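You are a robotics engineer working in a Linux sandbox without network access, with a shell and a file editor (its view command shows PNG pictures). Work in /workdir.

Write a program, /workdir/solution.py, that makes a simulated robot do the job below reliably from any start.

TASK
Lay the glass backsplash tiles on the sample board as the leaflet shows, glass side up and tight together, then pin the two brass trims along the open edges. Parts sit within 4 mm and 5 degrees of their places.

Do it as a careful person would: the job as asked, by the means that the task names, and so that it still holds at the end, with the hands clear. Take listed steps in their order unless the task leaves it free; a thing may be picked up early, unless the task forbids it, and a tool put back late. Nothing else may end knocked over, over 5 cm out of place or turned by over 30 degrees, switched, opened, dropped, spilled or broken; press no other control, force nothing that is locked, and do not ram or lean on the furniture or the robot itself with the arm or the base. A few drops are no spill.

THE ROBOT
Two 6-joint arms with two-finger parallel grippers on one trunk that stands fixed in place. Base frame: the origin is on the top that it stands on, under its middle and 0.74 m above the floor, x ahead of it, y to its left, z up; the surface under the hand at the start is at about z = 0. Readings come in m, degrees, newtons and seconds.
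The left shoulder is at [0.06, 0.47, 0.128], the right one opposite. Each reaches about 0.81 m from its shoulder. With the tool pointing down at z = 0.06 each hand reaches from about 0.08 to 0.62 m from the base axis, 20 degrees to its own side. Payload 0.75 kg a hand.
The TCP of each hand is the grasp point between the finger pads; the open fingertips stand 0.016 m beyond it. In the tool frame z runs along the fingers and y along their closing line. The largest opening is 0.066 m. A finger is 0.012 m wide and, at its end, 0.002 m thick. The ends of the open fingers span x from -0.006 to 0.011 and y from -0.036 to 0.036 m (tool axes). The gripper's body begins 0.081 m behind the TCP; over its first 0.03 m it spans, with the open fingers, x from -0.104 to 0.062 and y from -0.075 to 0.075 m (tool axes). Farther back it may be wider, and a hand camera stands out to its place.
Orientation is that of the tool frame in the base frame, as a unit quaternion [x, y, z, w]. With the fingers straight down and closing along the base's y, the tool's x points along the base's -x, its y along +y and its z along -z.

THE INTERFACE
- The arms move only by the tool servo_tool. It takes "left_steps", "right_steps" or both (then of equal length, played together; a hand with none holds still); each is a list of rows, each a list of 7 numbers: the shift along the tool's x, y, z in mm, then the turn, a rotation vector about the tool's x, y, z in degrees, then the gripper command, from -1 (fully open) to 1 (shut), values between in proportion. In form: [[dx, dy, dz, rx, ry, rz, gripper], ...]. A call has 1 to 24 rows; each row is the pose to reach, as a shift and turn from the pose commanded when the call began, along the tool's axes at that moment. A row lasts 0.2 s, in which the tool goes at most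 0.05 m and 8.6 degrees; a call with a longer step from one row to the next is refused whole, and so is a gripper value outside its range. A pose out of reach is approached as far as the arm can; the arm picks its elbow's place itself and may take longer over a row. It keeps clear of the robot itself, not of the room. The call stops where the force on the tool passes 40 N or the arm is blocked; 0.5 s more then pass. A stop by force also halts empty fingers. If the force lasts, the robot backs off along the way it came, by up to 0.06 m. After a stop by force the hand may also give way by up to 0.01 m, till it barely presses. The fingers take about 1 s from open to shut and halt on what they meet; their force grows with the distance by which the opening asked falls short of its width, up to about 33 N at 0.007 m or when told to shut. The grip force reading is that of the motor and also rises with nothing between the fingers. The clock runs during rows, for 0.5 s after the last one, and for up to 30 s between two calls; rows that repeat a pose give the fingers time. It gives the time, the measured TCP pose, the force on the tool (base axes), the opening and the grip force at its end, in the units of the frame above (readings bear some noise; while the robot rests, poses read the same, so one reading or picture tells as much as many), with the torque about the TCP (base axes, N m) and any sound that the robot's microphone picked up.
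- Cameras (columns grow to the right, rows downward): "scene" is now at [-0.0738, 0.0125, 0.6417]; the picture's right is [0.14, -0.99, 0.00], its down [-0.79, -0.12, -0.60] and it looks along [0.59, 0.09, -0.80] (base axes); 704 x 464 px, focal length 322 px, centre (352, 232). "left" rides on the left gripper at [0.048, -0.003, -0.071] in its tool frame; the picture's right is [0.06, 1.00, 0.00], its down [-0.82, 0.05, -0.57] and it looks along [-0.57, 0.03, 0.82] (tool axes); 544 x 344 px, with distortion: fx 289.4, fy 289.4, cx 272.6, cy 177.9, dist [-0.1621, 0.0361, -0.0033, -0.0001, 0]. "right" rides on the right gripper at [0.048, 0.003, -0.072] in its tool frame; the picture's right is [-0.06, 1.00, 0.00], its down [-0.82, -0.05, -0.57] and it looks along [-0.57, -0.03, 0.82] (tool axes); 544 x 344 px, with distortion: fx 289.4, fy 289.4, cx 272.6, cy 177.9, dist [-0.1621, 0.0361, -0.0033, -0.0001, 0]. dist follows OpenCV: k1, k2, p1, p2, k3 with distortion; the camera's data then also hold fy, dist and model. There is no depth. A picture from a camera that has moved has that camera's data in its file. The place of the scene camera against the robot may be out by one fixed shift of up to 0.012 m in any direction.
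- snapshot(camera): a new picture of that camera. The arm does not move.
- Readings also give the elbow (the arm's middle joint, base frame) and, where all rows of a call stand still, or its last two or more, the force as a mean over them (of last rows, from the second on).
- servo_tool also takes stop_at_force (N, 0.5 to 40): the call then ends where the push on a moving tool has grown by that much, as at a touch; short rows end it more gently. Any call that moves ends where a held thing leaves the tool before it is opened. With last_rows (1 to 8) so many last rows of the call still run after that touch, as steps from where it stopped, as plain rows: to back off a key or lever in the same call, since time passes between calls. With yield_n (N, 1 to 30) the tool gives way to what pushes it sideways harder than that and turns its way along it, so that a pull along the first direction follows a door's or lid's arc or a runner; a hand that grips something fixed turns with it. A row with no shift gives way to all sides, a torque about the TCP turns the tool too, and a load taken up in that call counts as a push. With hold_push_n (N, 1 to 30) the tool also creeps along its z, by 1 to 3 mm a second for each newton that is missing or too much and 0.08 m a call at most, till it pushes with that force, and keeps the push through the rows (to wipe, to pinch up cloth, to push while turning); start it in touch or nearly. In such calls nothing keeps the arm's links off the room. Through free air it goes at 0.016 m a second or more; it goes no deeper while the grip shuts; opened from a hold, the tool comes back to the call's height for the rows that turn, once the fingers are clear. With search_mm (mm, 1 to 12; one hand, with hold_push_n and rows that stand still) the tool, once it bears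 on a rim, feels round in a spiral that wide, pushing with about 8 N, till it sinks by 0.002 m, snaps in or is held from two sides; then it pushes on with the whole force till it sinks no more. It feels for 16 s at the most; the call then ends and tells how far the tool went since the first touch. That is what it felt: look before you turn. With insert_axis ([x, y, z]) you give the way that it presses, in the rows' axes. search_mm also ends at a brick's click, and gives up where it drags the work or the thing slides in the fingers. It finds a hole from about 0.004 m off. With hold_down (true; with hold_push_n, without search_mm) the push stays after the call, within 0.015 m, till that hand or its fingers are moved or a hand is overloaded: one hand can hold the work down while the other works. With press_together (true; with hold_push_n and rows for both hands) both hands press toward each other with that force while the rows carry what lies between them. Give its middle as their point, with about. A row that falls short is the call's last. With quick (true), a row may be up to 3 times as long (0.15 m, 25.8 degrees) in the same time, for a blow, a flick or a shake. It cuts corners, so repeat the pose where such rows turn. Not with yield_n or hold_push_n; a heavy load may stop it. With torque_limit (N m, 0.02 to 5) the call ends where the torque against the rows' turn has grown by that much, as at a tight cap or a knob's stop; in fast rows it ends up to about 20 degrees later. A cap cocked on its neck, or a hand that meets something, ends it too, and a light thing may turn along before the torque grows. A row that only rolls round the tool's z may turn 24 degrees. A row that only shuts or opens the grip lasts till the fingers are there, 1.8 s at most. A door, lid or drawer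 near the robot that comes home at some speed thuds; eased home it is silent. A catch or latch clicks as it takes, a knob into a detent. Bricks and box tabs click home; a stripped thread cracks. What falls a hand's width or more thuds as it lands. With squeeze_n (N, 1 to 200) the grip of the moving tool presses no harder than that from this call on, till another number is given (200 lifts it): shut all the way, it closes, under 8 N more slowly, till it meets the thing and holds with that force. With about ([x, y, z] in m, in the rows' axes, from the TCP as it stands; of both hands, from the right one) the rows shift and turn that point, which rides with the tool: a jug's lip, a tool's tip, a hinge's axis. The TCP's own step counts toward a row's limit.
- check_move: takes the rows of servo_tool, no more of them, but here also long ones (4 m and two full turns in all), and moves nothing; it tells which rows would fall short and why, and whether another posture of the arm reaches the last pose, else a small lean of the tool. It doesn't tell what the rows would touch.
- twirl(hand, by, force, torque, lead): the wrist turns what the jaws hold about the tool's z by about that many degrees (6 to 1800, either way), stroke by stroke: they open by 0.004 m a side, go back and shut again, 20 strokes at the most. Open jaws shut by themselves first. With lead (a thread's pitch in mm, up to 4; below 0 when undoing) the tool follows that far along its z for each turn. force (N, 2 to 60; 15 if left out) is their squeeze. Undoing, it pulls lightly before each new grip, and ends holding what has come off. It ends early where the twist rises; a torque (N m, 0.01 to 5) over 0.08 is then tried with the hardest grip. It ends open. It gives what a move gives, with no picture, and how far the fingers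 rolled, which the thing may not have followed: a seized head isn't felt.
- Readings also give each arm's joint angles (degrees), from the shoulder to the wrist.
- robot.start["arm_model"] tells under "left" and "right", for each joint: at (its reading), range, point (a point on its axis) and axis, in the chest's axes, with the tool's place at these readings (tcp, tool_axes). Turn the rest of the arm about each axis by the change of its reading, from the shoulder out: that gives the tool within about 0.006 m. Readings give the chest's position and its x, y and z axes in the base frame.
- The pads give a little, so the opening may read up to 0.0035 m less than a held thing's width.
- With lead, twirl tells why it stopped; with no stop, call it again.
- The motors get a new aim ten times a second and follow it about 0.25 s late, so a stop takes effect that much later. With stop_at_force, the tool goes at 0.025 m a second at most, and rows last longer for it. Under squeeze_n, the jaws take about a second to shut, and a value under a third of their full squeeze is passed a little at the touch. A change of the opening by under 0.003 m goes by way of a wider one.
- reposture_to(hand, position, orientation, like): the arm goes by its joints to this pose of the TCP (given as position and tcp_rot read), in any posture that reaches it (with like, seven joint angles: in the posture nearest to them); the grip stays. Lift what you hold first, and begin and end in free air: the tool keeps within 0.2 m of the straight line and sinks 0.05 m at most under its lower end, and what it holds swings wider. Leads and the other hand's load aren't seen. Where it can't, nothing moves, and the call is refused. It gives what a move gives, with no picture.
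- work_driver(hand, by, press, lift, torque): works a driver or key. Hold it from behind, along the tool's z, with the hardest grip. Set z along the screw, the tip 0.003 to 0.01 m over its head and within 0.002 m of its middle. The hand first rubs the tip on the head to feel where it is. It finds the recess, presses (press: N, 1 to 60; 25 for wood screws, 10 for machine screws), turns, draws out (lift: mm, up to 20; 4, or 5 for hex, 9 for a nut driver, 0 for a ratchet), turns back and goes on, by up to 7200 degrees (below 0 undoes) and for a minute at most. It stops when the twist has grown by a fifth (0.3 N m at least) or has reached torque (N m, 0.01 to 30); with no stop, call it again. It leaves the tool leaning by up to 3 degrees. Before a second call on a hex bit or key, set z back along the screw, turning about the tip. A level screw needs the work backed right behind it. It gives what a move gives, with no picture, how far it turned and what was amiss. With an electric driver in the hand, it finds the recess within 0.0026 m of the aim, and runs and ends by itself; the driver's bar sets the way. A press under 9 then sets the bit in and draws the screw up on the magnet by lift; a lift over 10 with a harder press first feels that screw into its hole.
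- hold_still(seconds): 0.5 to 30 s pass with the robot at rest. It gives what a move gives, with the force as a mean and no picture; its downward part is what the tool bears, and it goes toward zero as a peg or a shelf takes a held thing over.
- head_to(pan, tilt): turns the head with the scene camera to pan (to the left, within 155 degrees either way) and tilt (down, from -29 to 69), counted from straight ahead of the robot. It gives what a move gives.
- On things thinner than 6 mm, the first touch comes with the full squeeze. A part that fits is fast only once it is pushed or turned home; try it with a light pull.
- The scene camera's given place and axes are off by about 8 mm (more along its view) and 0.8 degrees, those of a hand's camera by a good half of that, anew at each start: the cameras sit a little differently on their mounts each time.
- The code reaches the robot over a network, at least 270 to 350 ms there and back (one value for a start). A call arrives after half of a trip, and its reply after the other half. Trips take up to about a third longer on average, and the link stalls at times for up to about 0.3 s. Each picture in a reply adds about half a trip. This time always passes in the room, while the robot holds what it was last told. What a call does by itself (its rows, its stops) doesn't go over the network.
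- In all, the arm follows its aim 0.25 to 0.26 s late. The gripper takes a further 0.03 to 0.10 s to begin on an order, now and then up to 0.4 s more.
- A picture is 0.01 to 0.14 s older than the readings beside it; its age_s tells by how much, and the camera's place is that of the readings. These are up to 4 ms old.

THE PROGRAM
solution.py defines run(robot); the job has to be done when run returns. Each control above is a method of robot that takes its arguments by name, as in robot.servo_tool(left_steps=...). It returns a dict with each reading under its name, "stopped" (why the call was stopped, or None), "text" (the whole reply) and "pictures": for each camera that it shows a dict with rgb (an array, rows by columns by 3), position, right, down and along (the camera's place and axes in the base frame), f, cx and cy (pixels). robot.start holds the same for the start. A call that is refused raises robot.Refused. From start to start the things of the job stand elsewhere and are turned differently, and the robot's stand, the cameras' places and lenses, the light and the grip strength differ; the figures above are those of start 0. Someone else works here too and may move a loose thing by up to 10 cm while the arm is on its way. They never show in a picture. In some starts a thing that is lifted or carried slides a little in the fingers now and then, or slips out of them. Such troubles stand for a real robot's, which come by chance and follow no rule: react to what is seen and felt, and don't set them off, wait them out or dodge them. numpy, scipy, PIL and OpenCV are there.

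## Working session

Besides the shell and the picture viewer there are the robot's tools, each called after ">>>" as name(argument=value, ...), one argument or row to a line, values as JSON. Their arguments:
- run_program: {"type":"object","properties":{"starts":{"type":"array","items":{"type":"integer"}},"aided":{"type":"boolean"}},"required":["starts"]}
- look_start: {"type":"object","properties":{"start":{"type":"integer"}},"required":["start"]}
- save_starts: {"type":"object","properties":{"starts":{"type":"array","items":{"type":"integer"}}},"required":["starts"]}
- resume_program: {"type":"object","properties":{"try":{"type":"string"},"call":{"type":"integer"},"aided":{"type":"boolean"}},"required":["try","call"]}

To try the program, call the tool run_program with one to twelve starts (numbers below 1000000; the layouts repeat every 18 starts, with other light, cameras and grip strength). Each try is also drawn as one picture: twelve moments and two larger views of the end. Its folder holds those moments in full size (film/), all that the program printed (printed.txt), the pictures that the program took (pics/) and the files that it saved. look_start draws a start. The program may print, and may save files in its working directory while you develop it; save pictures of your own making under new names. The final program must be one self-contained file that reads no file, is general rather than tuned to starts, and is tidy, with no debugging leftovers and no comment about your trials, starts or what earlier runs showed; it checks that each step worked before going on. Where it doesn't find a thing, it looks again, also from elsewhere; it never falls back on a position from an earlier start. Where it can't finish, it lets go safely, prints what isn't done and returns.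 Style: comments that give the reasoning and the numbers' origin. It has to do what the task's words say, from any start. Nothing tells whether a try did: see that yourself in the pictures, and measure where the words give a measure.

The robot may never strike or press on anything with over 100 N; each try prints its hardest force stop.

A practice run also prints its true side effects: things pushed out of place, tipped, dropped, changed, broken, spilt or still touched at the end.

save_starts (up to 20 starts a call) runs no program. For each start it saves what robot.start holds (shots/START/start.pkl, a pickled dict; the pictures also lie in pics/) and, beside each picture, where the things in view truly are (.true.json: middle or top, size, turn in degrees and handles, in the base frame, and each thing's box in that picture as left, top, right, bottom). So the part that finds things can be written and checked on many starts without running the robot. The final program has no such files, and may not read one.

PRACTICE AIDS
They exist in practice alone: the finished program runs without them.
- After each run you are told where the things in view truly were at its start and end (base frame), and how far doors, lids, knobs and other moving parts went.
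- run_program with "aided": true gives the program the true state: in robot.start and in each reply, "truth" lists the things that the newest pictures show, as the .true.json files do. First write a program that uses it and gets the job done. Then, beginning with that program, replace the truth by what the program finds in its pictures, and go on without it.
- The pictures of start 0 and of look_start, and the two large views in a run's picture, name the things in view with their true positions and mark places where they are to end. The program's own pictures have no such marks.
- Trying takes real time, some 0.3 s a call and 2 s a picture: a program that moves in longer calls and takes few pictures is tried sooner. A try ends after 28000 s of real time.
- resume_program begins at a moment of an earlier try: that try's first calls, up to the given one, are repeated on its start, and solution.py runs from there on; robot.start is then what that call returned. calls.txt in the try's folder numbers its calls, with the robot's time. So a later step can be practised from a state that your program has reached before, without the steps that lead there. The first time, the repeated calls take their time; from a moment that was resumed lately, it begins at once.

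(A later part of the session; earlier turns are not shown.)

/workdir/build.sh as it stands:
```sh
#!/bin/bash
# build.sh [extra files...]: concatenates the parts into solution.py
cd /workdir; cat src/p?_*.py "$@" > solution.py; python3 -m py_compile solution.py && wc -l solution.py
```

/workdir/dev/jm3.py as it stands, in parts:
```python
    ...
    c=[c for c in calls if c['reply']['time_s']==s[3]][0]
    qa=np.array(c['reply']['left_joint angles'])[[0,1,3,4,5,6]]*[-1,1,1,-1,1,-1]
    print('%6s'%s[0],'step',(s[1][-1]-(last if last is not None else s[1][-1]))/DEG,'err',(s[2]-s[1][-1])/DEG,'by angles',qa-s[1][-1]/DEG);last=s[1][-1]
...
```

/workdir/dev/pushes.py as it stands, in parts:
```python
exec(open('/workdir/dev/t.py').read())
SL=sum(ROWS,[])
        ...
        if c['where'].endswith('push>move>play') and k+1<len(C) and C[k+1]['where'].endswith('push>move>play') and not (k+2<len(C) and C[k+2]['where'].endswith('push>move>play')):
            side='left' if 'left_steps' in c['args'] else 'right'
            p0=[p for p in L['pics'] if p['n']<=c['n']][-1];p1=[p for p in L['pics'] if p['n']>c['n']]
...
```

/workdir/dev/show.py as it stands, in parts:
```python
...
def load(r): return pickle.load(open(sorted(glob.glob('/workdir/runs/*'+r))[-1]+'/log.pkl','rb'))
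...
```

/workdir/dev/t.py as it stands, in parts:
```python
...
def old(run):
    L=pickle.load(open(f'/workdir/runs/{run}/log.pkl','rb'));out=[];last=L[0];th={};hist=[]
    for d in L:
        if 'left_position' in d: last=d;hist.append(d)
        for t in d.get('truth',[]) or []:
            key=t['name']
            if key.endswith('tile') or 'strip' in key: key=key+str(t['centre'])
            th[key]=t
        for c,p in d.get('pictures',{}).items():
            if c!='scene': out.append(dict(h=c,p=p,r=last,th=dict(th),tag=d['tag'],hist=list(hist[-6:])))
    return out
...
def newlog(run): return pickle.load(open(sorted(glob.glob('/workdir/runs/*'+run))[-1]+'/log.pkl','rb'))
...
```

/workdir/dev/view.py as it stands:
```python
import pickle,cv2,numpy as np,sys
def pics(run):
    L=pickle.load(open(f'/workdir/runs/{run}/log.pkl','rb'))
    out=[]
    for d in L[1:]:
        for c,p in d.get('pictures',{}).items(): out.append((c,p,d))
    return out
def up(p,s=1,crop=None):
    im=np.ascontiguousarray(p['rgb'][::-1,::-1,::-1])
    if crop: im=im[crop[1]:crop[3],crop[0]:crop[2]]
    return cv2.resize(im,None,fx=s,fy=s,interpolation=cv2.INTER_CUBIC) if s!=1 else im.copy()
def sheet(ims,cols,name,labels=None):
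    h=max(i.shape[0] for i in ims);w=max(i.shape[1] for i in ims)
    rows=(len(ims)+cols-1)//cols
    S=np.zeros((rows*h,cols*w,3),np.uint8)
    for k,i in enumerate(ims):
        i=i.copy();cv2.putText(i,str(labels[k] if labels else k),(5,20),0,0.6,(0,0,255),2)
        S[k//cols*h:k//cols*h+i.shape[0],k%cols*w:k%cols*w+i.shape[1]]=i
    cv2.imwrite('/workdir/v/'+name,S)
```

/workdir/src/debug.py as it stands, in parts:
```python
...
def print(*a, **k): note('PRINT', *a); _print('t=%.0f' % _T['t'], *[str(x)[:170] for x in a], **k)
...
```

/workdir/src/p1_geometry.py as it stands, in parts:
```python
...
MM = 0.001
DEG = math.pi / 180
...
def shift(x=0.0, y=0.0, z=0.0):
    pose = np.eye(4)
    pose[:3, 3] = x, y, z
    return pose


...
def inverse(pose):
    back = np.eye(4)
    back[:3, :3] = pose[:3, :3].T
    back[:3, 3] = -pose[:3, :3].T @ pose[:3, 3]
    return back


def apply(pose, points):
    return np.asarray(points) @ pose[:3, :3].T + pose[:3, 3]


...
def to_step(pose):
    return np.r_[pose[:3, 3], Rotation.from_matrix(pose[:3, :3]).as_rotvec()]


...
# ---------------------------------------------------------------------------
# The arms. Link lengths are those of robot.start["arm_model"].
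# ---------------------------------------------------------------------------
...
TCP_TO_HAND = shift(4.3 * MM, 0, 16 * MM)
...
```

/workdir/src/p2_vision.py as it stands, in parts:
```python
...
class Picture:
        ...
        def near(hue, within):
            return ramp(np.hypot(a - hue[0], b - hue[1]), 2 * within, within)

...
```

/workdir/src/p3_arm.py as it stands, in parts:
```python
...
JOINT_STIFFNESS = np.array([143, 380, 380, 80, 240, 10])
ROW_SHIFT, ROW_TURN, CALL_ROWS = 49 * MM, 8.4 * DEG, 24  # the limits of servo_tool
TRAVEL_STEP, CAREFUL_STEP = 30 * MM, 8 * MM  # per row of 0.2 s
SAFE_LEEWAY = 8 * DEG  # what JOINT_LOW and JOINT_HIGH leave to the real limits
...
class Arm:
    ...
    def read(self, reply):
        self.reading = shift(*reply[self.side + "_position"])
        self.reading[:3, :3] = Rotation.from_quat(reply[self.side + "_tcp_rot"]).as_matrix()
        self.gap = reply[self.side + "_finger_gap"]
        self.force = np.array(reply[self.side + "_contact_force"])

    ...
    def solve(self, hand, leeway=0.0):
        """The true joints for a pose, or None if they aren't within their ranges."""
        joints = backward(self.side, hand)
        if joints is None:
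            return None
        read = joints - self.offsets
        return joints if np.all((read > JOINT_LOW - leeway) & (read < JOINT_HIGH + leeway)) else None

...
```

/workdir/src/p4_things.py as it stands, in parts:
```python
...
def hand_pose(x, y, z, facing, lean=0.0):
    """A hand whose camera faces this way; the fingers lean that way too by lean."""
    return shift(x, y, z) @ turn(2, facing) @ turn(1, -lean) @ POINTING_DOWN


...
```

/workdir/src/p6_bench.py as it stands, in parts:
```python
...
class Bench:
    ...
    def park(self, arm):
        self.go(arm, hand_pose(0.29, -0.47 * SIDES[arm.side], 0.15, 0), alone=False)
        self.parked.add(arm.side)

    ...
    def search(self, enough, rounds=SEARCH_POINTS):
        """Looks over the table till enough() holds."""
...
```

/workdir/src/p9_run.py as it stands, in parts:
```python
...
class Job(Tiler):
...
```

```bash
cd /workdir; cat runs/014_start3/notes.txt | cut -c1-240 | tail -32; ls shots | head -30; python3 -c "
import json,glob
f=sorted(glob.glob('shots/0/pics/*.true.json'))
print(f)
d=json.load(open(f[0]))
print(json.dumps(d)[:1500])
"
```

```text
191 t=458 p53 insist SAVE tile blue mosaic strip
198 t=475 p55 pick True left white half tile [291. 322.  29.] lean 0 gap 48.5
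202 t=484 p56 lower [ 0.9 -1.2  2.2 -0.2 -0.2  0.1]
211 t=507 p57 push white half tile [0. 1. 0.] 14.0
213 t=509 p58 inspect white half tile [ 0.7  1.3  0.  -0.   0.   0.6]
213 t=509 p58 insist SAVE tile white half tile
220 t=524 p60 pick True left white tile [298. 442.  29.] lean 0 gap 48.9
225 t=537 p61 lower [ 1.8 -1.2  1.3 -0.3 -0.2  0. ]
234 t=560 p62 push white tile [0. 1. 0.] 14.0
236 t=562 p63 inspect white tile [-0.4  1.6  0.  -0.  -0.   0.1]
236 t=562 p63 insist SAVE tile white tile
244 t=581 p65 pick True right white tile [ 495. -212.   28.] lean 16 gap 48.8
248 t=592 p66 lower [ 1.9  1.   0.5  0.  -0.7 -0.1]
258 t=620 p67 push white tile [0. 1. 0.] 14.0
260 t=622 p68 inspect white tile [-0.8  1.7 -0.1 -0.  -0.   0.3]
266 t=637 p69 push white tile [-1.  0.  0.] 3.0
268 t=640 p70 inspect white tile [-1.   0.7  0.2  0.  -0.   0.1]
268 t=640 p70 insist SAVE tile white tile
277 t=666 p72 pick True right green tile [ 311. -193.   27.] lean -23 gap 48.6
280 t=676 p73 lower [-1.5  0.7  0.4  0.3  0.4 -0.2]
281 t=680 p73 set_down [100. -75.   4.  -0.   0.  30.]
292 t=710 p75 pick True left green tile [206. 125.  24.] lean 0 gap 48.6
296 t=721 p76 lower [-0.2 -1.   1.  -0.3  0.2  0. ]
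305 t=744 p77 push green tile [0. 1. 0.] 14.0
307 t=746 p78 inspect green tile [ 0.2  2.4 -0.3 -0.   0.   0.1]
307 t=746 p78 insist SAVE tile green tile
362 t=884 p103 PRINT Trouble: the left fingers came down on something
368 t=891 p105 PRINT Trouble: the left fingers came down on something
377 t=902 p109 PRINT Trouble: the left fingers came down on something
383 t=912 p111 PRINT Trouble: the left fingers came down on something
389 t=922 p113 PRINT Trouble: the left fingers came down on something
389 t=922 p113 PRINT Not done, because the left fingers came down on something: teal tile, teal half tile, short brass trim, long brass trim
0
1
10
11
12
13
14
15
16
17
2
3
4
5
6
7
8
9
['shots/0/pics/000_left.true.json', 'shots/0/pics/000_right.true.json', 'shots/0/pics/000_scene.true.json']
{"time_s": 0.0, "things": [{"name": "sample board", "centre": [0.367, 0.111, 0.017], "size": [0.31, 0.245, 0.034], "yaw": -79.0, "tilt": 0, "foot_top_z": [0.0, 0.034], "box": [-12, -20, 224, 179]}, {"name": "green tile", "centre": [0.601, 0.578, 0.026], "size": [0.1, 0.05, 0.008], "yaw": -88.0, "tilt": 0, "foot_top_z": [0.022, 0.03]}, {"name": "green tile", "centre": [0.521, 0.576, 0.026], "size": [0.1, 0.05, 0.008], "yaw": -88.0, "tilt": 0, "foot_top_z": [0.022, 0.03], "box": [423, 179, 472, 201]}, {"name": "green half tile", "centre": [0.524, 0.456, 0.026], "size": [0.05, 0.05, 0.008], "yaw": -88.0, "tilt": 0, "foot_top_z": [0.022, 0.03], "box": [329, 179, 366, 212]}, {"name": "blue mosaic strip", "centre": [0.367, -0.155, 0.026], "size": [0.125, 0.025, 0.008], "yaw": -88.0, "tilt": 0, "foot_top_z": [0.022, 0.03]}, {"name": "blue mosaic strip", "centre": [0.422, -0.154, 0.026], "size": [0.125, 0.025, 0.008], "yaw": -88.0, "tilt": 0, "foot_top_z": [0.022, 0.03]}, {"name": "white half tile",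 "centre": [0.444, 0.453, 0.026], "size": [0.05, 0.05, 0.008], "yaw": -88.0, "tilt": 0, "foot_top_z": [0.022, 0.03], "box": [337, 120, 385, 161]}, {"name": "white tile", "centre": [0.487, -0.149, 0.026], "size": [0.1, 0.05, 0.008], "yaw": -88.0, "tilt": 0, "foot_top_z": [0.022, 0.03]}, {"name": "white tile", "centre": [0.441, 0.573, 0.026], "size": [0.1, 0.05, 0.008], "yaw": -88.0, "tilt": 0, "foot_top_z": [0.022, 0.03], "box": [410, 122, 495, 162]}, {"name": "green tile", "centre": [0.302
```

```bash
cd /workdir; export OMP_NUM_THREADS=1; cat > /tmp/a.py <<'E'
exec(open('/workdir/dev/t.py').read())
L=newlog('014_start3')
for c in L['calls']:
    if 358<=c['n']<=364:
        r=c['reply'];print(c['n'],c['name'],c['where'],r.get('left_position'),r.get('left_joint angles'),r.get('left_contact_force'),r.get('left_elbow'))
        if c['name']=='servo_tool': print('   ',c['args']['left_steps'][-1], r['text'][:400].replace('\n',' | '))
print(L['pics'][103]['offsets']/DEG)
import pickle
s=pickle.load(open('/workdir/shots/3/start.pkl','rb'))
print(s['arm_model']['left'])
E
python3 /tmp/a.py; grep -n "" runs/014_start3/calls.txt | sed -n 358,364p | cut -c1-200
```

```text
358 servo_tool tile>lay_tile>fetch>pick>look>go>move>play [0.2183, 0.4552, 0.0836] [8.5, -33.3, 0.0, 148.6, -2.8, 63.9, 94.6] [0.9, 0.3, 0.4] [-0.0563, 0.4882, 0.4098]
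    [26.071, 66.618, 127.639, 16.375, -5.642, -123.387, -1.0] time_s: 879.8 | left_position: [0.2183, 0.4552, 0.0836] | left_tcp_rot: [-0.675, 0.738, 0.009, 0.021] | left_contact_force: [0.9, 0.3, 0.4] | left_wrist_torque: [-0.03, 0.06, 0.02] | left_finger_gap: 0.0659 | left_finger_force: 0.0 | left_joint angles: [8.5, -33.3, 0.0, 148.6, -2.8, 63.9, 94.6] | left_elbow: [-0.0563, 0.4882, 0.4098] | right_position: [0.2874, -0.4715, 0.1642] | right_tcp_rot: [0.003, 1.0, 0.015, -0.
359 snapshot tile>lay_tile>fetch>pick>look>picture None None None None
360 servo_tool tile>lay_tile>fetch>pick>move>play [0.2184, 0.4545, 0.0724] [8.7, -31.7, 0.0, 150.1, -2.8, 61.1, 94.8] [0.0, 1.3, 4.0] [-0.0466, 0.4849, 0.4162]
    [3.637, -0.567, 26.805, -0.347, 0.188, 0.288, -1.0] time_s: 881.7 | left_position: [0.2184, 0.4545, 0.0724] | left_tcp_rot: [-0.675, 0.738, 0.009, 0.02] | left_contact_force: [0.0, 1.3, 4.0] | left_wrist_torque: [0.04, 0.21, -0.08] | left_finger_gap: 0.0659 | left_finger_force: 0.0 | left_joint angles: [8.7, -31.7, 0.0, 150.1, -2.8, 61.1, 94.8] | left_elbow: [-0.0466, 0.4849, 0.4162] | left hand out of reach, approached as far as the arm can: row 1 (row 1: the arm w
361 snapshot tile>lay_tile>fetch>pick>picture None None None None
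362 servo_tool tile>lay_tile>fetch>pick>descend>move>play [0.218, 0.4544, 0.0715] [8.7, -31.7, 0.0, 150.2, -2.8, 61.0, 94.8] [-1.0, 1.2, 3.5] [-0.0466, 0.4849, 0.4162]
    [3.008, -0.286, 23.774, -0.228, -0.395, 0.398, -1.0] time_s: 883.5 | left_position: [0.218, 0.4544, 0.0715] | left_tcp_rot: [-0.674, 0.738, 0.01, 0.02] | left_contact_force: [-1.0, 1.2, 3.5] | left_wrist_torque: [0.05, 0.23, -0.02] | left_finger_gap: 0.0659 | left_finger_force: 0.0 | left_joint angles: [8.7, -31.7, 0.0, 150.2, -2.8, 61.0, 94.8] | left_elbow: [-0.0466, 0.4849, 0.4162] | left hand out of reach, approached as far as the arm can: row 1 (row 1: the arm wo
363 servo_tool tile>lay_tile>fetch>pick>look>go>move>play [0.2158, 0.4569, 0.109] [7.5, -36.1, 0.0, 145.0, -2.3, 70.8, 93.6] [2.1, -0.6, -1.4] [-0.0661, 0.487, 0.4064]
    [-4.652, 0.771, -39.861, 0.292, 0.251, -0.641, -1.0] time_s: 885.4 | left_position: [0.2158, 0.4569, 0.109] | left_tcp_rot: [-0.678, 0.735, 0.011, 0.017] | left_contact_force: [2.1, -0.6, -1.4] | left_wrist_torque: [0.05, -0.23, 0.02] | left_finger_gap: 0.0659 | left_finger_force: 0.1 | left_joint angles: [7.5, -36.1, 0.0, 145.0, -2.3, 70.8, 93.6] | left_elbow: [-0.0661, 0.487, 0.4064] | right_position: [0.2873, -0.4715, 0.1642] | right_tcp_rot: [0.003, 1.0, 0.015, -0.
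364 servo_tool tile>lay_tile>fetch>pick>look>go>move>play [0.2156, 0.4376, 0.0929] [5.6, -33.6, 0.0, 146.9, 5.3, 67.1, 88.8] [3.0, 0.4, 0.7] [-0.0575, 0.4817, 0.4103]
    [20.638, -1.316, 15.152, -0.506, 7.079, 0.02, -1.0] time_s: 887.4 | left_position: [0.2156, 0.4376, 0.0929] | left_tcp_rot: [-0.677, 0.734, -0.026, -0.033] | left_contact_force: [3.0, 0.4, 0.7] | left_wrist_torque: [-0.04, 0.21, -0.05] | left_finger_gap: 0.0659 | left_finger_force: 0.0 | left_joint angles: [5.6, -33.6, 0.0, 146.9, 5.3, 67.1, 88.8] | left_elbow: [-0.0575, 0.4817, 0.4103] | right_position: [0.2873, -0.4715, 0.1642] | right_tcp_rot: [0.003, 1.0, 0.015, -
[ 2.21 -0.62 -0.05 -4.66  0.3   1.35]
{'at': [49.98, 5.94, 0.0, 79.37, -0.02, 95.3, 49.84], 'range': [[-175.0, 175.0], [-104.0, 70.0], [0.0, 0.0], [2.0, 178.0], [-175.0, 175.0], [-105.0, 126.0], [-175.0, 175.0]], 'point': [[0.06, 0.47, -0.048], [0.06, 0.47, 0.0], [0.06, 0.47, 0.0], [0.118, 0.4009, 0.2923], [0.2462, 0.2482, 0.3086], [0.3103, 0.1719, 0.3168], [0.3096, 0.1728, 0.2121]], 'axis': [[0.0, 0.0, -1.0], [0.7658, 0.6431, 0.0], [0.0, 0.0, 0.0], [0.7658, 0.6431, 0.0], [-0.6409, 0.7633, -0.0818], [0.7658, 0.6431, 0.0004], [0.0066, -0.0085, 0.9999]], 'slides': [False, False, False, False, False, False, False], 'tcp': [0.3091, 0.1736, 0.1171], 'tool_axes': [[-1.0, 0.0016, 0.0058], [0.0017, 1.0, 0.0085], [-0.0058, 0.0085, -0.9999]]}
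358:358 879.8 s servo_tool
359:359 880.2 s snapshot
360:360 881.7 s servo_tool
361:361 882.0 s snapshot
362:362 883.5 s servo_tool
363:363 885.4 s servo_tool
364:364 887.4 s servo_tool
```

```bash
cd /workdir; export OMP_NUM_THREADS=1; cat > /tmp/a.py <<'E'
exec(open('/workdir/dev/t.py').read())
import re,collections
for run in sorted(glob.glob('/workdir/runs/01[2-4]*')):
  L=pickle.load(open(run+'/log.pkl','rb'))
  for c in L['calls']:
    r=c['reply'];t=r.get('text','')
    parts=[x for x in t.split('\n') if not re.match(r'(time_s|left_|right_|chest|head)',x)]
    if parts and c['name']!='snapshot': print(run[-10:],c['n'],c['where'][-40:],' | '.join(parts)[:330], [k for k in r if not re.match(r'(time_s|left_|right_|chest|head|text|stopped)',k)])
E
python3 /tmp/a.py | head -50
```

```text
012_start0 1 calibrate>park>go>move>play left joints allow a turn about the tool's z of: [170.0, -170.0] ["left joints allow a turn about the tool's z of"]
012_start0 3 calibrate>park>go>move>play right joints allow a turn about the tool's z of: [170.0, -170.0] ["right joints allow a turn about the tool's z of"]
012_start0 5 calibrate>locate_board>look>go>move>play left joints allow a turn about the tool's z of: [140.0, -210.0] ["left joints allow a turn about the tool's z of"]
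012_start0 7 calibrate>look>go>move>play left joints allow a turn about the tool's z of: [170.0, -170.0] ["left joints allow a turn about the tool's z of"]
012_start0 9 calibrate>look>go>move>play left joints allow a turn about the tool's z of: [230.0, -110.0] ["left joints allow a turn about the tool's z of"]
012_start0 11 calibrate>look>go>move>play left joints allow a turn about the tool's z of: [270.0, -70.0] ["left joints allow a turn about the tool's z of"]
012_start0 13 calibrate>look>go>move>play left joints allow a turn about the tool's z of: [170.0, -170.0] ["left joints allow a turn about the tool's z of"]
012_start0 15 calibrate>look>go>move>play left joints allow a turn about the tool's z of: [120.0, -220.0] ["left joints allow a turn about the tool's z of"]
012_start0 17 calibrate>look>go>move>play left joints allow a turn about the tool's z of: [90.0, -250.0] ["left joints allow a turn about the tool's z of"]
012_start0 19 calibrate>look>go>park>go>move>play left joints allow a turn about the tool's z of: [170.0, -180.0] ["left joints allow a turn about the tool's z of"]
012_start0 20 calibrate>look>go>park>go>move>play left joints allow a turn about the tool's z of: [170.0, -170.0] ["left joints allow a turn about the tool's z of"]
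012_start0 21 calibrate>look>go>move>play right joints allow a turn about the tool's z of: [170.0, -170.0] ["right joints allow a turn about the tool's z of"]
012_start0 23 calibrate>look>go>move>play right joints allow a turn about the tool's z of: [110.0, -230.0] ["right joints allow a turn about the tool's z of"]
012_start0 25 calibrate>look>go>move>play right joints allow a turn about the tool's z of: [70.0, -280.0] ["right joints allow a turn about the tool's z of"]
012_start0 27 calibrate>look>go>move>play right joints allow a turn about the tool's z of: [170.0, -170.0] ["right joints allow a turn about the tool's z of"]
012_start0 29 calibrate>look>go>move>play right joints allow a turn about the tool's z of: [220.0, -120.0] ["right joints allow a turn about the tool's z of"]
012_start0 31 calibrate>look>go>move>play right joints allow a turn about the tool's z of: [260.0, -90.0] ["right joints allow a turn about the tool's z of"]
012_start0 33 survey>search>look>go>park>go>move>play right joints allow a turn about the tool's z of: [180.0, -160.0] ["right joints allow a turn about the tool's z of"]
012_start0 34 survey>search>look>go>park>go>move>play right joints allow a turn about the tool's z of: [170.0, -170.0] ["right joints allow a turn about the tool's z of"]
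012_start0 35 survey>search>look>go>move>play left joints allow a turn about the tool's z of: [170.0, -170.0] ["left joints allow a turn about the tool's z of"]
012_start0 37 survey>search>look>go>move>play left joints allow a turn about the tool's z of: [170.0, -170.0] ["left joints allow a turn about the tool's z of"]
012_start0 39 survey>search>look>go>move>play left joints allow a turn about the tool's z of: [170.0, -170.0] ["left joints allow a turn about the tool's z of"]
012_start0 41 survey>search>look>go>move>play left joints allow a turn about the tool's z of: [170.0, -170.0] ["left joints allow a turn about the tool's z of"]
012_start0 43 survey>search>look>go>park>go>move>play left joints allow a turn about the tool's z of: [170.0, -170.0] ["left joints allow a turn about the tool's z of"]
012_start0 44 survey>search>look>go>move>play right joints allow a turn about the tool's z of: [170.0, -170.0] ["right joints allow a turn about the tool's z of"]
012_start0 46 survey>search>look>go>move>play right joints allow a turn about the tool's z of: [170.0, -170.0] ["right joints allow a turn about the tool's z of"]
012_start0 48 survey>search>look>go>move>play right joints allow a turn about the tool's z of: [170.0, -170.0] ["right joints allow a turn about the tool's z of"]
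012_start0 50 survey>search>look>go>move>play right joints allow a turn about the tool's z of: [170.0, -170.0] ["right joints allow a turn about the tool's z of"]
012_start0 52 survey>search>look>go>park>go>move>play right joints allow a turn about the tool's z of: [170.0, -170.0] ["right joints allow a turn about the tool's z of"]
012_start0 53 survey>search>look>go>move>play left joints allow a turn about the tool's z of: [170.0, -170.0] ["left joints allow a turn about the tool's z of"]
012_start0 55 survey>search>look>go>move>play left joints allow a turn about the tool's z of: [170.0, -170.0] ["left joints allow a turn about the tool's z of"]
012_start0 57 survey>search>look>go>move>play left joints allow a turn about the tool's z of: [170.0, -170.0] ["left joints allow a turn about the tool's z of"]
012_start0 59 survey>search>look>go>move>play left joints allow a turn about the tool's z of: [170.0, -170.0] ["left joints allow a turn about the tool's z of"]
012_start0 61 survey>search>look>go>move>play left joints allow a turn about the tool's z of: [170.0, -170.0] ["left joints allow a turn about the tool's z of"]
012_start0 63 survey>search>look>go>move>play left joints allow a turn about the tool's z of: [170.0, -170.0] ["left joints allow a turn about the tool's z of"]
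012_start0 65 survey>search>look>go>move>play left joints allow a turn about the tool's z of: [170.0, -170.0] ["left joints allow a turn about the tool's z of"]
012_start0 67 survey>search>look>go>park>go>move>play left joints allow a turn about the tool's z of: [170.0, -170.0] ["left joints allow a turn about the tool's z of"]
012_start0 68 survey>search>look>go>move>play right joints allow a turn about the tool's z of: [170.0, -170.0] ["right joints allow a turn about the tool's z of"]
012_start0 70 survey>search>look>go>move>play right joints allow a turn about the tool's z of: [170.0, -170.0] ["right joints allow a turn about the tool's z of"]
012_start0 72 survey>search>look>go>move>play right joints allow a turn about the tool's z of: [170.0, -170.0] ["right joints allow a turn about the tool's z of"]
012_start0 74 survey>search>look>go>move>play right joints allow a turn about the tool's z of: [170.0, -170.0] ["right joints allow a turn about the tool's z of"]
012_start0 76 survey>search>look>go>move>play right joints allow a turn about the tool's z of: [170.0, -170.0] ["right joints allow a turn about the tool's z of"]
012_start0 78 survey>search>look>go>move>play right joints allow a turn about the tool's z of: [170.0, -170.0] ["right joints allow a turn about the tool's z of"]
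012_start0 80 survey>search>look>go>move>play right joints allow a turn about the tool's z of: [170.0, -170.0] ["right joints allow a turn about the tool's z of"]
012_start0 82 ile>fetch>pick>look>go>park>go>move>play right joints allow a turn about the tool's z of: [170.0, -170.0] ["right joints allow a turn about the tool's z of"]
012_start0 83 le>lay_tile>fetch>pick>look>go>move>play left joints allow a turn about the tool's z of: [250.0, -90.0] ["left joints allow a turn about the tool's z of"]
012_start0 85 tile>lay_tile>fetch>pick>move>play left joints allow a turn about the tool's z of: [250.0, -90.0] ["left joints allow a turn about the tool's z of"]
012_start0 87 tile>lay_tile>fetch>pick>reach>move>play left joints allow a turn about the tool's z of: [250.0, -90.0] ["left joints allow a turn about the tool's z of"]
012_start0 88 tile>lay_tile>fetch>pick>reach>move>play left joints allow a turn about the tool's z of: [250.0, -90.0] ["left joints allow a turn about the tool's z of"]
012_start0 89 tile>lay_tile>fetch>pick>reach>move>play left joints allow a turn about the tool's z of: [250.0, -90.0] ["left joints allow a turn about the tool's z of"]Traceback (most recent call last):
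  File "/tmp/a.py", line 8, in <module>
    if parts and c['name']!='snapshot': print(run[-10:],c['n'],c['where'][-40:],' | '.join(parts)[:330], [k for k in r if not re.match(r'(time_s|left_|right_|chest|head|text|stopped)',k)])
                                        ~~~~~^^^^^^^^^^^^^^^^^^^^^^^^^^^^^^^^^^^^^^^^^^^^^^^^^^^^^^^^^^^^^^^^^^^^^^^^^^^^^^^^^^^^^^^^^^^^^^^^^^^^^^^^^^^^^^^^^^^^^^^^^^^^^^^^^^^^^^^^^^^^^^^
BrokenPipeError: [Errno 32] Broken pipe
```

```bash
cd /workdir; export OMP_NUM_THREADS=1; cat > /tmp/a.py <<'E'
exec(open('/workdir/dev/t.py').read())
import re,collections
k=0
for run in sorted(glob.glob('/workdir/runs/01[2-4]*')):
  L=pickle.load(open(run+'/log.pkl','rb'))
  for c in L['calls']:
    r=c['reply'];t=r.get('text','')
    parts=[x for x in t.split('\n') if not re.match(r'(time_s|left_|right_|chest|head)',x) and 'allow a turn' not in x]
    if parts and c['name']!='snapshot' and k<14: k+=1;print(run[-10:],c['n'],c['where'][-30:],' | '.join(parts)[:400])
E
python3 /tmp/a.py
```

```text
012_start0 99 le>lay_tile>hover>go>move>play stopped in row 11 (left hand): the held thing left the tool; the commanded pose is now the measured one
12_start10 90 y_tile>hover>look>go>move>play stopped in row 9 (left hand): the held thing left the tool; the commanded pose is now the measured one
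12_start15 135 y_tile>hover>look>go>move>play stopped in row 9 (left hand): the held thing left the tool; the commanded pose is now the measured one
12_start15 154 ile>fetch>pick>reach>move>play stops so far: 1, the hardest at 43 N | stopped in row 3 (left hand): the force on the tool passed its limit at 43 N (the readings are from after the stop); the commanded pose is now the measured one
12_start15 155 e>fetch>pick>look>go>move>play stops so far: 1, the hardest at 43 N
12_start15 156 e>fetch>pick>look>go>move>play stops so far: 1, the hardest at 43 N
12_start15 158 >lay_tile>fetch>pick>move>play stops so far: 1, the hardest at 43 N
12_start15 160 ile>fetch>pick>reach>move>play stops so far: 1, the hardest at 43 N
12_start15 161 ile>fetch>pick>reach>move>play stops so far: 2, the hardest at 43 N | stopped in row 4 (left hand): the force on the tool passed its limit at 42 N (the readings are from after the stop); the commanded pose is now the measured one
12_start15 162 e>fetch>pick>look>go>move>play stops so far: 2, the hardest at 43 N
12_start15 163 e>fetch>pick>look>go>move>play stops so far: 2, the hardest at 43 N
12_start15 165 >lay_tile>fetch>pick>move>play stops so far: 2, the hardest at 43 N
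12_start15 167 ile>fetch>pick>reach>move>play stops so far: 2, the hardest at 43 N
12_start15 168 ile>fetch>pick>reach>move>play stops so far: 2, the hardest at 43 NTraceback (most recent call last):
  File "/tmp/a.py", line 5, in <module>
    L=pickle.load(open(run+'/log.pkl','rb'))
                  ~~~~^^^^^^^^^^^^^^^^^^^^^
FileNotFoundError: [Errno 2] No such file or directory: '/workdir/runs/013_start10/log.pkl'
```

```bash
cd /workdir; export OMP_NUM_THREADS=1; cat > /tmp/a.py <<'E'
exec(open('/workdir/dev/t.py').read())
import re,collections
k=0
for run in sorted(glob.glob('/workdir/runs/01[24]*')):
  L=pickle.load(open(run+'/log.pkl','rb'))
  for c in L['calls']:
    r=c['reply'];t=r.get('text','')
    parts=[x for x in t.split('\n') if not re.match(r'(time_s|left_[a-z]|right_[a-z]|chest|head)',x) and 'allow a turn' not in x and 'stop' not in x]
    if parts and c['name']!='snapshot' and k<14: k+=1;print(run[-10:],c['n'],c['where'][-30:],' | '.join(parts)[:500],r['stopped'],[q for q in r if 'reach' in q])
E
python3 /tmp/a.py
```

```text
014_start3 360 >lay_tile>fetch>pick>move>play left hand out of reach, approached as far as the arm can: row 1 (row 1: the arm would meet the robot's body; short by 0.003 m and 0.0 degrees) None ['left hand out of reach, approached as far as the arm can']
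014_start3 362 e>fetch>pick>descend>move>play left hand out of reach, approached as far as the arm can: row 1 (row 1: the arm would meet the robot's body; short by 0.007 m and 1.0 degrees) None ['left hand out of reach, approached as far as the arm can']
014_start3 366 >lay_tile>fetch>pick>move>play left hand out of reach, approached as far as the arm can: row 2 (row 2: the arm would meet the robot's body; short by 0.018 m and 0.0 degrees) None ['left hand out of reach, approached as far as the arm can']
014_start3 368 e>fetch>pick>descend>move>play left hand out of reach, approached as far as the arm can: row 1 (row 1: the arm would meet the robot's body; short by 0.004 m and 1.0 degrees) None ['left hand out of reach, approached as far as the arm can']
014_start3 375 >lay_tile>fetch>pick>move>play left hand out of reach, approached as far as the arm can: row 2 (row 2: the arm would meet the robot's body; short by 0.003 m and 0.0 degrees) None ['left hand out of reach, approached as far as the arm can']
014_start3 377 e>fetch>pick>descend>move>play left hand out of reach, approached as far as the arm can: row 1 (row 1: the arm would meet the robot's body; short by 0.01 m and 1.0 degrees) None ['left hand out of reach, approached as far as the arm can']
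014_start3 381 >lay_tile>fetch>pick>move>play left hand out of reach, approached as far as the arm can: row 2 (row 2: the arm would meet the robot's body; short by 0.01 m and 0.0 degrees) None ['left hand out of reach, approached as far as the arm can']
014_start3 383 e>fetch>pick>descend>move>play left hand out of reach, approached as far as the arm can: row 1 (row 1: the arm would meet the robot's body; short by 0.008 m and 1.0 degrees) None ['left hand out of reach, approached as far as the arm can']
014_start3 387 >lay_tile>fetch>pick>move>play left hand out of reach, approached as far as the arm can: row 2 (row 2: the arm would meet the robot's body; short by 0.018 m and 1.0 degrees) None ['left hand out of reach, approached as far as the arm can']
014_start3 389 e>fetch>pick>descend>move>play left hand out of reach, approached as far as the arm can: row 1 (row 1: the arm would meet the robot's body; short by 0.005 m and 1.0 degrees) None ['left hand out of reach, approached as far as the arm can']
```

```bash
cd /workdir; export OMP_NUM_THREADS=1; cat > /tmp/a.py <<'E'
exec(open('/workdir/dev/t.py').read())
for s in range(18):
    T=json.load(open(f'/workdir/shots/{s}/pics/000_scene.true.json'))['things']
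    P=[t for t in T if 'tile' in t['name'] and 'tray' not in t['name'] or 'strip' in t['name'] or ('trim' in t['name'] and 'cradle' not in t['name'])]
    d=sorted((min(np.hypot(t['centre'][0]-.06,t['centre'][1]-y) for y in(.47,-.47)),t['name'],t['centre'][:2],t['yaw']) for t in P)
    print(s,len(P),[(round(a,3),b,c,e) for a,b,c,e in d[:2]])
print([t['name'] for t in T])
E
python3 /tmp/a.py
cat > dev/x_near.py <<'E'
def _work(self):
    arm = self.arms[0]; R = arm.robot
    self.park(arm)
    out = []
    for r in (0.13, 0.145, 0.16, 0.175, 0.19, 0.21):
      for bearing in (-9, -45):
        for facing in (0, 45, 90, 135, 180):
            for lean in (0, 23, -23):
                b = bearing * DEG
                hand = hand_pose(0.06 + r * math.cos(b), 0.47 + r * math.sin(b), 0.024, b + facing * DEG, lean * DEG)
                j = arm.solve(hand, SAFE_LEEWAY)
                if j is None: out.append((r, bearing, facing, lean, None, 'my ik')); continue
                rows = [(to_step(inverse(arm.command) @ p @ inverse(TCP_TO_HAND)) / np.repeat([MM, DEG], 3)).round(2).tolist() + [-1.0] for p in (shift(z=0.12) @ hand, hand)]
                try: t = R.check_move(left_steps=rows)['text']
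                except R.Refused as e: t = 'refused %s' % e
                out.append((r, bearing, facing, lean, j, t))
    _pk.dump(out, open('near.pkl', 'wb'))
Job.work = _work
E
./build.sh src/debug.py dev/x_near.py
```

```text
0 15 [(np.float64(0.294), 'long brass trim', [0.345, -0.397], 174.0), (np.float64(0.317), 'teal tile', [0.361, 0.571], -88.0)]
1 10 [(np.float64(0.213), 'long brass trim', [0.226, -0.336], -179.0), (np.float64(0.246), 'white tile', [0.297, 0.535], -77.0)]
2 14 [(np.float64(0.23), 'teal tile', [0.281, 0.406], -79.0), (np.float64(0.285), 'long brass trim', [0.339, -0.41], -5.0)]
3 15 [(np.float64(0.161), 'teal tile', [0.219, 0.445], -93.0), (np.float64(0.241), 'white tile', [0.299, 0.441], -93.0)]
4 14 [(np.float64(0.168), 'teal tile', [0.227, 0.49], -81.0), (np.float64(0.181), 'short brass trim', [0.238, -0.435], -19.0)]
5 15 [(np.float64(0.225), 'teal tile', [0.265, 0.563], -100.0), (np.float64(0.267), 'white half tile', [0.324, 0.431], -100.0)]
6 15 [(np.float64(0.202), 'teal tile', [0.259, 0.507], -100.0), (np.float64(0.273), 'white half tile', [0.316, 0.375], -100.0)]
7 14 [(np.float64(0.229), 'long brass trim', [0.28, -0.405], -29.0), (np.float64(0.248), 'teal tile', [0.308, 0.473], -93.0)]
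8 13 [(np.float64(0.162), 'teal tile', [0.205, 0.398], -105.0), (np.float64(0.213), 'long brass trim', [0.268, -0.514], 25.0)]
9 15 [(np.float64(0.198), 'teal tile', [0.192, 0.322], -79.0), (np.float64(0.248), 'white tile', [0.27, 0.338], -79.0)]
10 12 [(np.float64(0.254), 'short brass trim', [0.302, -0.393], -5.0), (np.float64(0.335), 'white half tile', [0.379, 0.367], -88.0)]
11 14 [(np.float64(0.173), 'teal tile', [0.232, 0.451], -79.0), (np.float64(0.25), 'white tile', [0.31, 0.467], -79.0)]
12 13 [(np.float64(0.241), 'white tile', [0.299, 0.44], -85.0), (np.float64(0.29), 'white half tile', [0.309, 0.321], -85.0)]
13 13 [(np.float64(0.232), 'white tile', [0.292, 0.485], -96.0), (np.float64(0.244), 'white half tile', [0.28, 0.365], -96.0)]
14 15 [(np.float64(0.253), 'teal tile', [0.313, 0.465], -92.0), (np.float64(0.301), 'green tile', [0.237, -0.227], -78.0)]
15 14 [(np.float64(0.276), 'teal tile', [0.333, 0.511], -90.0), (np.float64(0.352), 'long brass trim', [0.408, -0.414], -160.0)]
16 14 [(np.float64(0.165), 'teal tile', [0.201, 0.556], -99.0), (np.float64(0.206), 'white half tile', [0.261, 0.425], -99.0)]
17 15 [(np.float64(0.249), 'teal tile', [0.307, 0.501], -95.0), (np.float64(0.32), 'short brass trim', [0.351, -0.337], -9.0)]
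['sample board', 'green tile', 'green tile', 'green half tile', 'blue mosaic strip', 'blue mosaic strip', 'white half tile', 'white tile', 'white tile', 'green tile', 'teal tile', 'teal half tile', 'short brass trim', 'long brass trim', 'trim board', 'tile board']
1877 solution.py
```

>>> run_program(
  starts=[3],
)

```text
start 3: the program ran to its end; ended at 64 s after 147 calls; force stops 0; side effects: none; picture: runs/015_start3/film.png
truly, at the start (base frame, m): sample board middle [0.315, 0.076, 0.017], turned -166.0 degrees; green tile middle [0.459, 0.433, 0.026], turned -93.0 degrees; green tile middle [0.379, 0.437, 0.026], turned -93.0 degrees; green half tile middle [0.373, 0.318, 0.026], turned -93.0 degrees; blue mosaic strip middle [0.37, -0.204, 0.026], turned -96.0 degrees; blue mosaic strip middle [0.424, -0.21, 0.026], turned -96.0 degrees; white half tile middle [0.293, 0.322, 0.026], turned -93.0 degrees; white tile middle [0.489, -0.214, 0.026], turned -96.0 degrees; white tile middle [0.299, 0.441, 0.026], turned -93.0 degrees; green tile middle [0.305, -0.194, 0.026], turned -96.0 degrees; teal tile middle [0.219, 0.445, 0.026], turned -93.0 degrees; teal half tile middle [0.453, 0.314, 0.026], turned -93.0 degrees; short brass trim middle [0.271, -0.303, 0.021], turned 162.0 degrees; long brass trim middle [0.333, -0.417, 0.012], turned -2.0 degrees; trim board middle [0.384, -0.258, 0.015], turned -96.0 degrees; tile board middle [0.347, 0.394, 0.011], turned -93.0 degrees
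truly, at the end (base frame, m): sample board middle [0.315, 0.076, 0.017], turned -166.0 degrees; green tile middle [0.459, 0.433, 0.026], turned -93.0 degrees; green tile middle [0.379, 0.437, 0.026], turned -93.0 degrees; green half tile middle [0.373, 0.318, 0.026], turned -93.0 degrees; blue mosaic strip middle [0.37, -0.204, 0.026], turned -96.0 degrees; blue mosaic strip middle [0.424, -0.21, 0.026], turned -96.0 degrees; white half tile middle [0.293, 0.322, 0.026], turned -93.0 degrees; white tile middle [0.489, -0.214, 0.026], turned -96.0 degrees; white tile middle [0.299, 0.441, 0.026], turned -93.0 degrees; green tile middle [0.305, -0.194, 0.026], turned -96.0 degrees; teal tile middle [0.219, 0.445, 0.026], turned -93.0 degrees; teal half tile middle [0.453, 0.314, 0.026], turned -93.0 degrees; short brass trim middle [0.271, -0.303, 0.021], turned 162.0 degrees; long brass trim middle [0.333, -0.417, 0.012], turned -2.0 degrees; tile board middle [0.347, 0.394, 0.011], turned -93.0 degrees; trim board middle [0.384, -0.258, 0.015], turned -96.0 degrees
calls 147 pics 0 sim s 63.6 cpu 2
```

```bash
cd /workdir; export OMP_NUM_THREADS=1; cat > /tmp/a.py <<'E'
exec(open('/workdir/dev/t.py').read())
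import re
O=pickle.load(open('/workdir/runs/015_start3/near.pkl','rb'))
print(O[60][5]);print(O[-1][5])
def code(t):
    if t=='my ik': return '   . '
    m=re.search(r"row 2[^;]*; short by ([\d.]+)",t)
    if m: return ('B' if 'body' in t else 'j')+'%4.0f'%(float(m.group(1))*1e3)
    return '  ok ' if 'short' not in t else '  ?  '
print('facing:   '+''.join('%-18d'%f for f in (0,45,90,135,180)))
for i in range(0,len(O),15): print('%.3f %4d'%O[i][:2],' '.join(code(o[5]) for o in O[i:i+15]))
E
python3 /tmp/a.py
```

```text
every row is in reach
my ik
facing:   0                 45                90                135               180               
0.130   -9   ok  B  33   ok  B  63 B  65 B  61 B  64 B  64 B  66 B  60 B  61 B  63    .     .     . 
0.130  -45   ok  B  33   ok  B  61 B  64 B  63 B  61 B  64 B  65 B  61 B  61 B  64    .     .     . 
0.145   -9   ok  B  21   ok  B  29 B  45   ok  B  52 B  55 B  49 B  46 B  29 B  54    .     .     . 
0.145  -45   ok  B  23   ok  B  44 B  54   ok  B  61 B  64 B  64 B  45   ok  B  55    .     .     . 
0.160   -9   ok    ok    ok    ok  B  26   ok  B  21 B  29 B  21 B  21   ok  B  41    .     .     . 
0.160  -45   ok    ok    ok  B   7 B  36   ok  B  33 B  32 B  37 B  17   ok  B  41    .     .     . 
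0.175   -9   ok    ok    ok    ok  B  12   ok    ok    ok    ok    ok    ok  B  26    .     .     . 
0.175  -45   ok    ok    ok    ok  B  20   ok    ok    ok    ok    ok    ok  B  28    .     .     . 
0.190   -9   ok    ok    ok    ok    ok    ok    ok    ok    ok    ok    ok    ok     .     .     . 
0.190  -45   ok    ok    ok    ok    ok    ok    ok    ok    ok    ok    ok  B  14    .     .     . 
0.210   -9   ok    ok    ok    ok    ok    ok    ok    ok    ok    ok    ok    ok     .     .     . 
0.210  -45   ok    ok    ok    ok    ok    ok    ok    ok    ok    ok    ok    ok     .     .     . 
```

```bash
cd /workdir; export OMP_NUM_THREADS=1; cat > dev/x_near.py <<'E'
def _work(self):
    arm = self.arms[0]; R = arm.robot
    self.park(arm)
    out = []; rng = np.random.default_rng(1)
    def ask(hand):
        rows = [(to_step(inverse(arm.command) @ p @ inverse(TCP_TO_HAND)) / np.repeat([MM, DEG], 3)).round(2).tolist() + [-1.0] for p in (shift(z=0.14) @ hand, hand)]
        try: return R.check_move(left_steps=rows)['text']
        except R.Refused as e: return 'refused %s' % e
    for facing in (30, 50, 65, 80, 90, 100, 115, 130, 150, -70, -110):
        for lean in (0, 16, -16, 30, -30):
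            b = (-9 if facing > 0 else 20) * DEG; lo, hi = 0.11, 0.23; ts = []
            for k in range(6):
                r = (lo + hi) / 2
                hand = hand_pose(0.06 + r * math.cos(b), 0.47 + r * math.sin(b), 0.024, b + facing * DEG, lean * DEG)
                t = ask(hand); ts.append((r, t))
                if 'every row' in t: hi = r
                else: lo = r
            out.append((facing, lean, b, lo, hi, ts))
    _pk.dump(out, open('near.pkl', 'wb'))
Job.work = _work
E
./build.sh src/debug.py dev/x_near.py
```

```text
1879 solution.py
```

>>> run_program(
  starts=[3],
)

```text
start 3: the program ran to its end; ended at 134 s after 333 calls; force stops 0; side effects: none; picture: runs/016_start3/film.png
truly, at the start (base frame, m): sample board middle [0.315, 0.076, 0.017], turned -166.0 degrees; green tile middle [0.459, 0.433, 0.026], turned -93.0 degrees; green tile middle [0.379, 0.437, 0.026], turned -93.0 degrees; green half tile middle [0.373, 0.318, 0.026], turned -93.0 degrees; blue mosaic strip middle [0.37, -0.204, 0.026], turned -96.0 degrees; blue mosaic strip middle [0.424, -0.21, 0.026], turned -96.0 degrees; white half tile middle [0.293, 0.322, 0.026], turned -93.0 degrees; white tile middle [0.489, -0.214, 0.026], turned -96.0 degrees; white tile middle [0.299, 0.441, 0.026], turned -93.0 degrees; green tile middle [0.305, -0.194, 0.026], turned -96.0 degrees; teal tile middle [0.219, 0.445, 0.026], turned -93.0 degrees; teal half tile middle [0.453, 0.314, 0.026], turned -93.0 degrees; short brass trim middle [0.271, -0.303, 0.021], turned 162.0 degrees; long brass trim middle [0.333, -0.417, 0.012], turned -2.0 degrees; trim board middle [0.384, -0.258, 0.015], turned -96.0 degrees; tile board middle [0.347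, 0.394, 0.011], turned -93.0 degrees
truly, at the end (base frame, m): sample board middle [0.315, 0.076, 0.017], turned -166.0 degrees; green tile middle [0.459, 0.433, 0.026], turned -93.0 degrees; green tile middle [0.379, 0.437, 0.026], turned -93.0 degrees; green half tile middle [0.373, 0.318, 0.026], turned -93.0 degrees; blue mosaic strip middle [0.37, -0.204, 0.026], turned -96.0 degrees; blue mosaic strip middle [0.424, -0.21, 0.026], turned -96.0 degrees; white half tile middle [0.293, 0.322, 0.026], turned -93.0 degrees; white tile middle [0.489, -0.214, 0.026], turned -96.0 degrees; white tile middle [0.299, 0.441, 0.026], turned -93.0 degrees; green tile middle [0.305, -0.194, 0.026], turned -96.0 degrees; teal tile middle [0.219, 0.445, 0.026], turned -93.0 degrees; teal half tile middle [0.453, 0.314, 0.026], turned -93.0 degrees; short brass trim middle [0.271, -0.303, 0.021], turned 162.0 degrees; long brass trim middle [0.333, -0.417, 0.012], turned -2.0 degrees; tile board middle [0.347, 0.394, 0.011], turned -93.0 degrees; trim board middle [0.384, -0.258, 0.015], turned -96.0 degrees
calls 333 pics 0 sim s 133.6 cpu 2
```

```bash
cd /workdir; export OMP_NUM_THREADS=1; cat > /tmp/a.py <<'E'
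exec(open('/workdir/dev/t.py').read())
import re
O=pickle.load(open('/workdir/runs/016_start3/near.pkl','rb'))
for i in range(0,len(O),5):
    print('%5d'%O[i][0],'  '.join('%3d:%3.0f%s'%(o[1],(o[3]+o[4])*500,'B' if any('body' in t for r,t in o[5] if r==o[3]) else '?') for o in O[i:i+5]))
E
python3 /tmp/a.py
```

```text
   30   0:148B   16:169B  -16:132B   30:190B  -30:126B
   50   0:160B   16:175B  -16:148B   30:188B  -30:139B
   65   0:163B   16:178B  -16:156B   30:186B  -30:150B
   80   0:167B   16:175B  -16:160B   30:175B  -30:158B
   90   0:167B   16:167B  -16:163B   30:167B  -30:162B
  100   0:163B   16:163B  -16:169B   30:163B  -30:171B
  115   0:171B   16:165B  -16:177B   30:160B  -30:184B
  130   0:171B   16:160B  -16:184B   30:148B  -30:190B
  150   0:160B   16:143B  -16:180B   30:133B  -30:229B
  -70   0:177B   16:184B  -16:162B   30:186B  -30:150B
 -110   0:175B   16:171B  -16:177B   30:165B  -30:178B
```

```bash
cd /workdir; export OMP_NUM_THREADS=1; cat > /tmp/a.py <<'E'
exec(open('/workdir/dev/t.py').read())
from scipy.optimize import least_squares
O=[o for o in pickle.load(open('/workdir/runs/016_start3/near.pkl','rb')) if o[4]<.225]
def lim(p,f,l):
    R,x0,x1,w,z0=p
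    P=np.array([(x,y,z0) for x in np.linspace(x0,x1,9) for y in (-w,0,w)])*MM
    Q=apply(hand_pose(0,0,0.024,f*DEG,l*DEG),P)
    return np.max(np.sqrt(np.maximum((R*MM)**2-Q[:,1]**2,0))-Q[:,0])*1e3
y=np.array([(o[3]+o[4])*500 for o in O])
r=least_squares(lambda p:np.array([lim(p,o[0],o[1]) for o in O])-y,[92,-50,30,75,-90]);print(r.x,r.fun.std(),r.fun.min(),r.fun.max())
print(r.fun.round(0))
# what the present model says, with mid-side points
def lim2(R,f,l):
    P=np.array([(x,y,-72) for x in np.linspace(-108,66,7) for y in (-75,0,75)])*MM
    Q=apply(hand_pose(0,0,0.024,f*DEG,l*DEG),P)
    return np.max(np.sqrt(np.maximum((R*MM)**2-Q[:,1]**2,0))-Q[:,0])*1e3
print((np.array([lim2(92,o[0],o[1]) for o in O])-y).round(0))
E
python3 /tmp/a.py
```

```text
[131.17 -19.35   7.76  37.72 -63.75] 3.9175149935858196 -9.318604888138822 7.639210884684303
[ 5.  1.  4. -7. -6.  4.  1.  1. -3. -3.  5. -3.  3. -6. -1.  2. -3.  6. -3.  2.  2.  2.  5.  1.  5.  8.  5.  2.  0.  1.  3. -0.  3. -4. -1.  1. -1. -1. -3.  1.  5.  4.  0. -3. -7. -9. -0. -8.  3.
 -2. -5.  1. -7.  1.]
[32. 30. 25. 19.  4. 32. 27. 28. 19. 18. 20.  6. 22. -2. 18.  2. -5.  9. -6. 11. -1. -0.  3. -0.  5.  6.  6. -0.  6. -1. 13. 19.  7. 22.  0. 41. 42. 32. 38. 28. 63. 56. 56. 38.  1. -7. 15. -9. 19.
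  2.  7.  1. 12. -1.]
```

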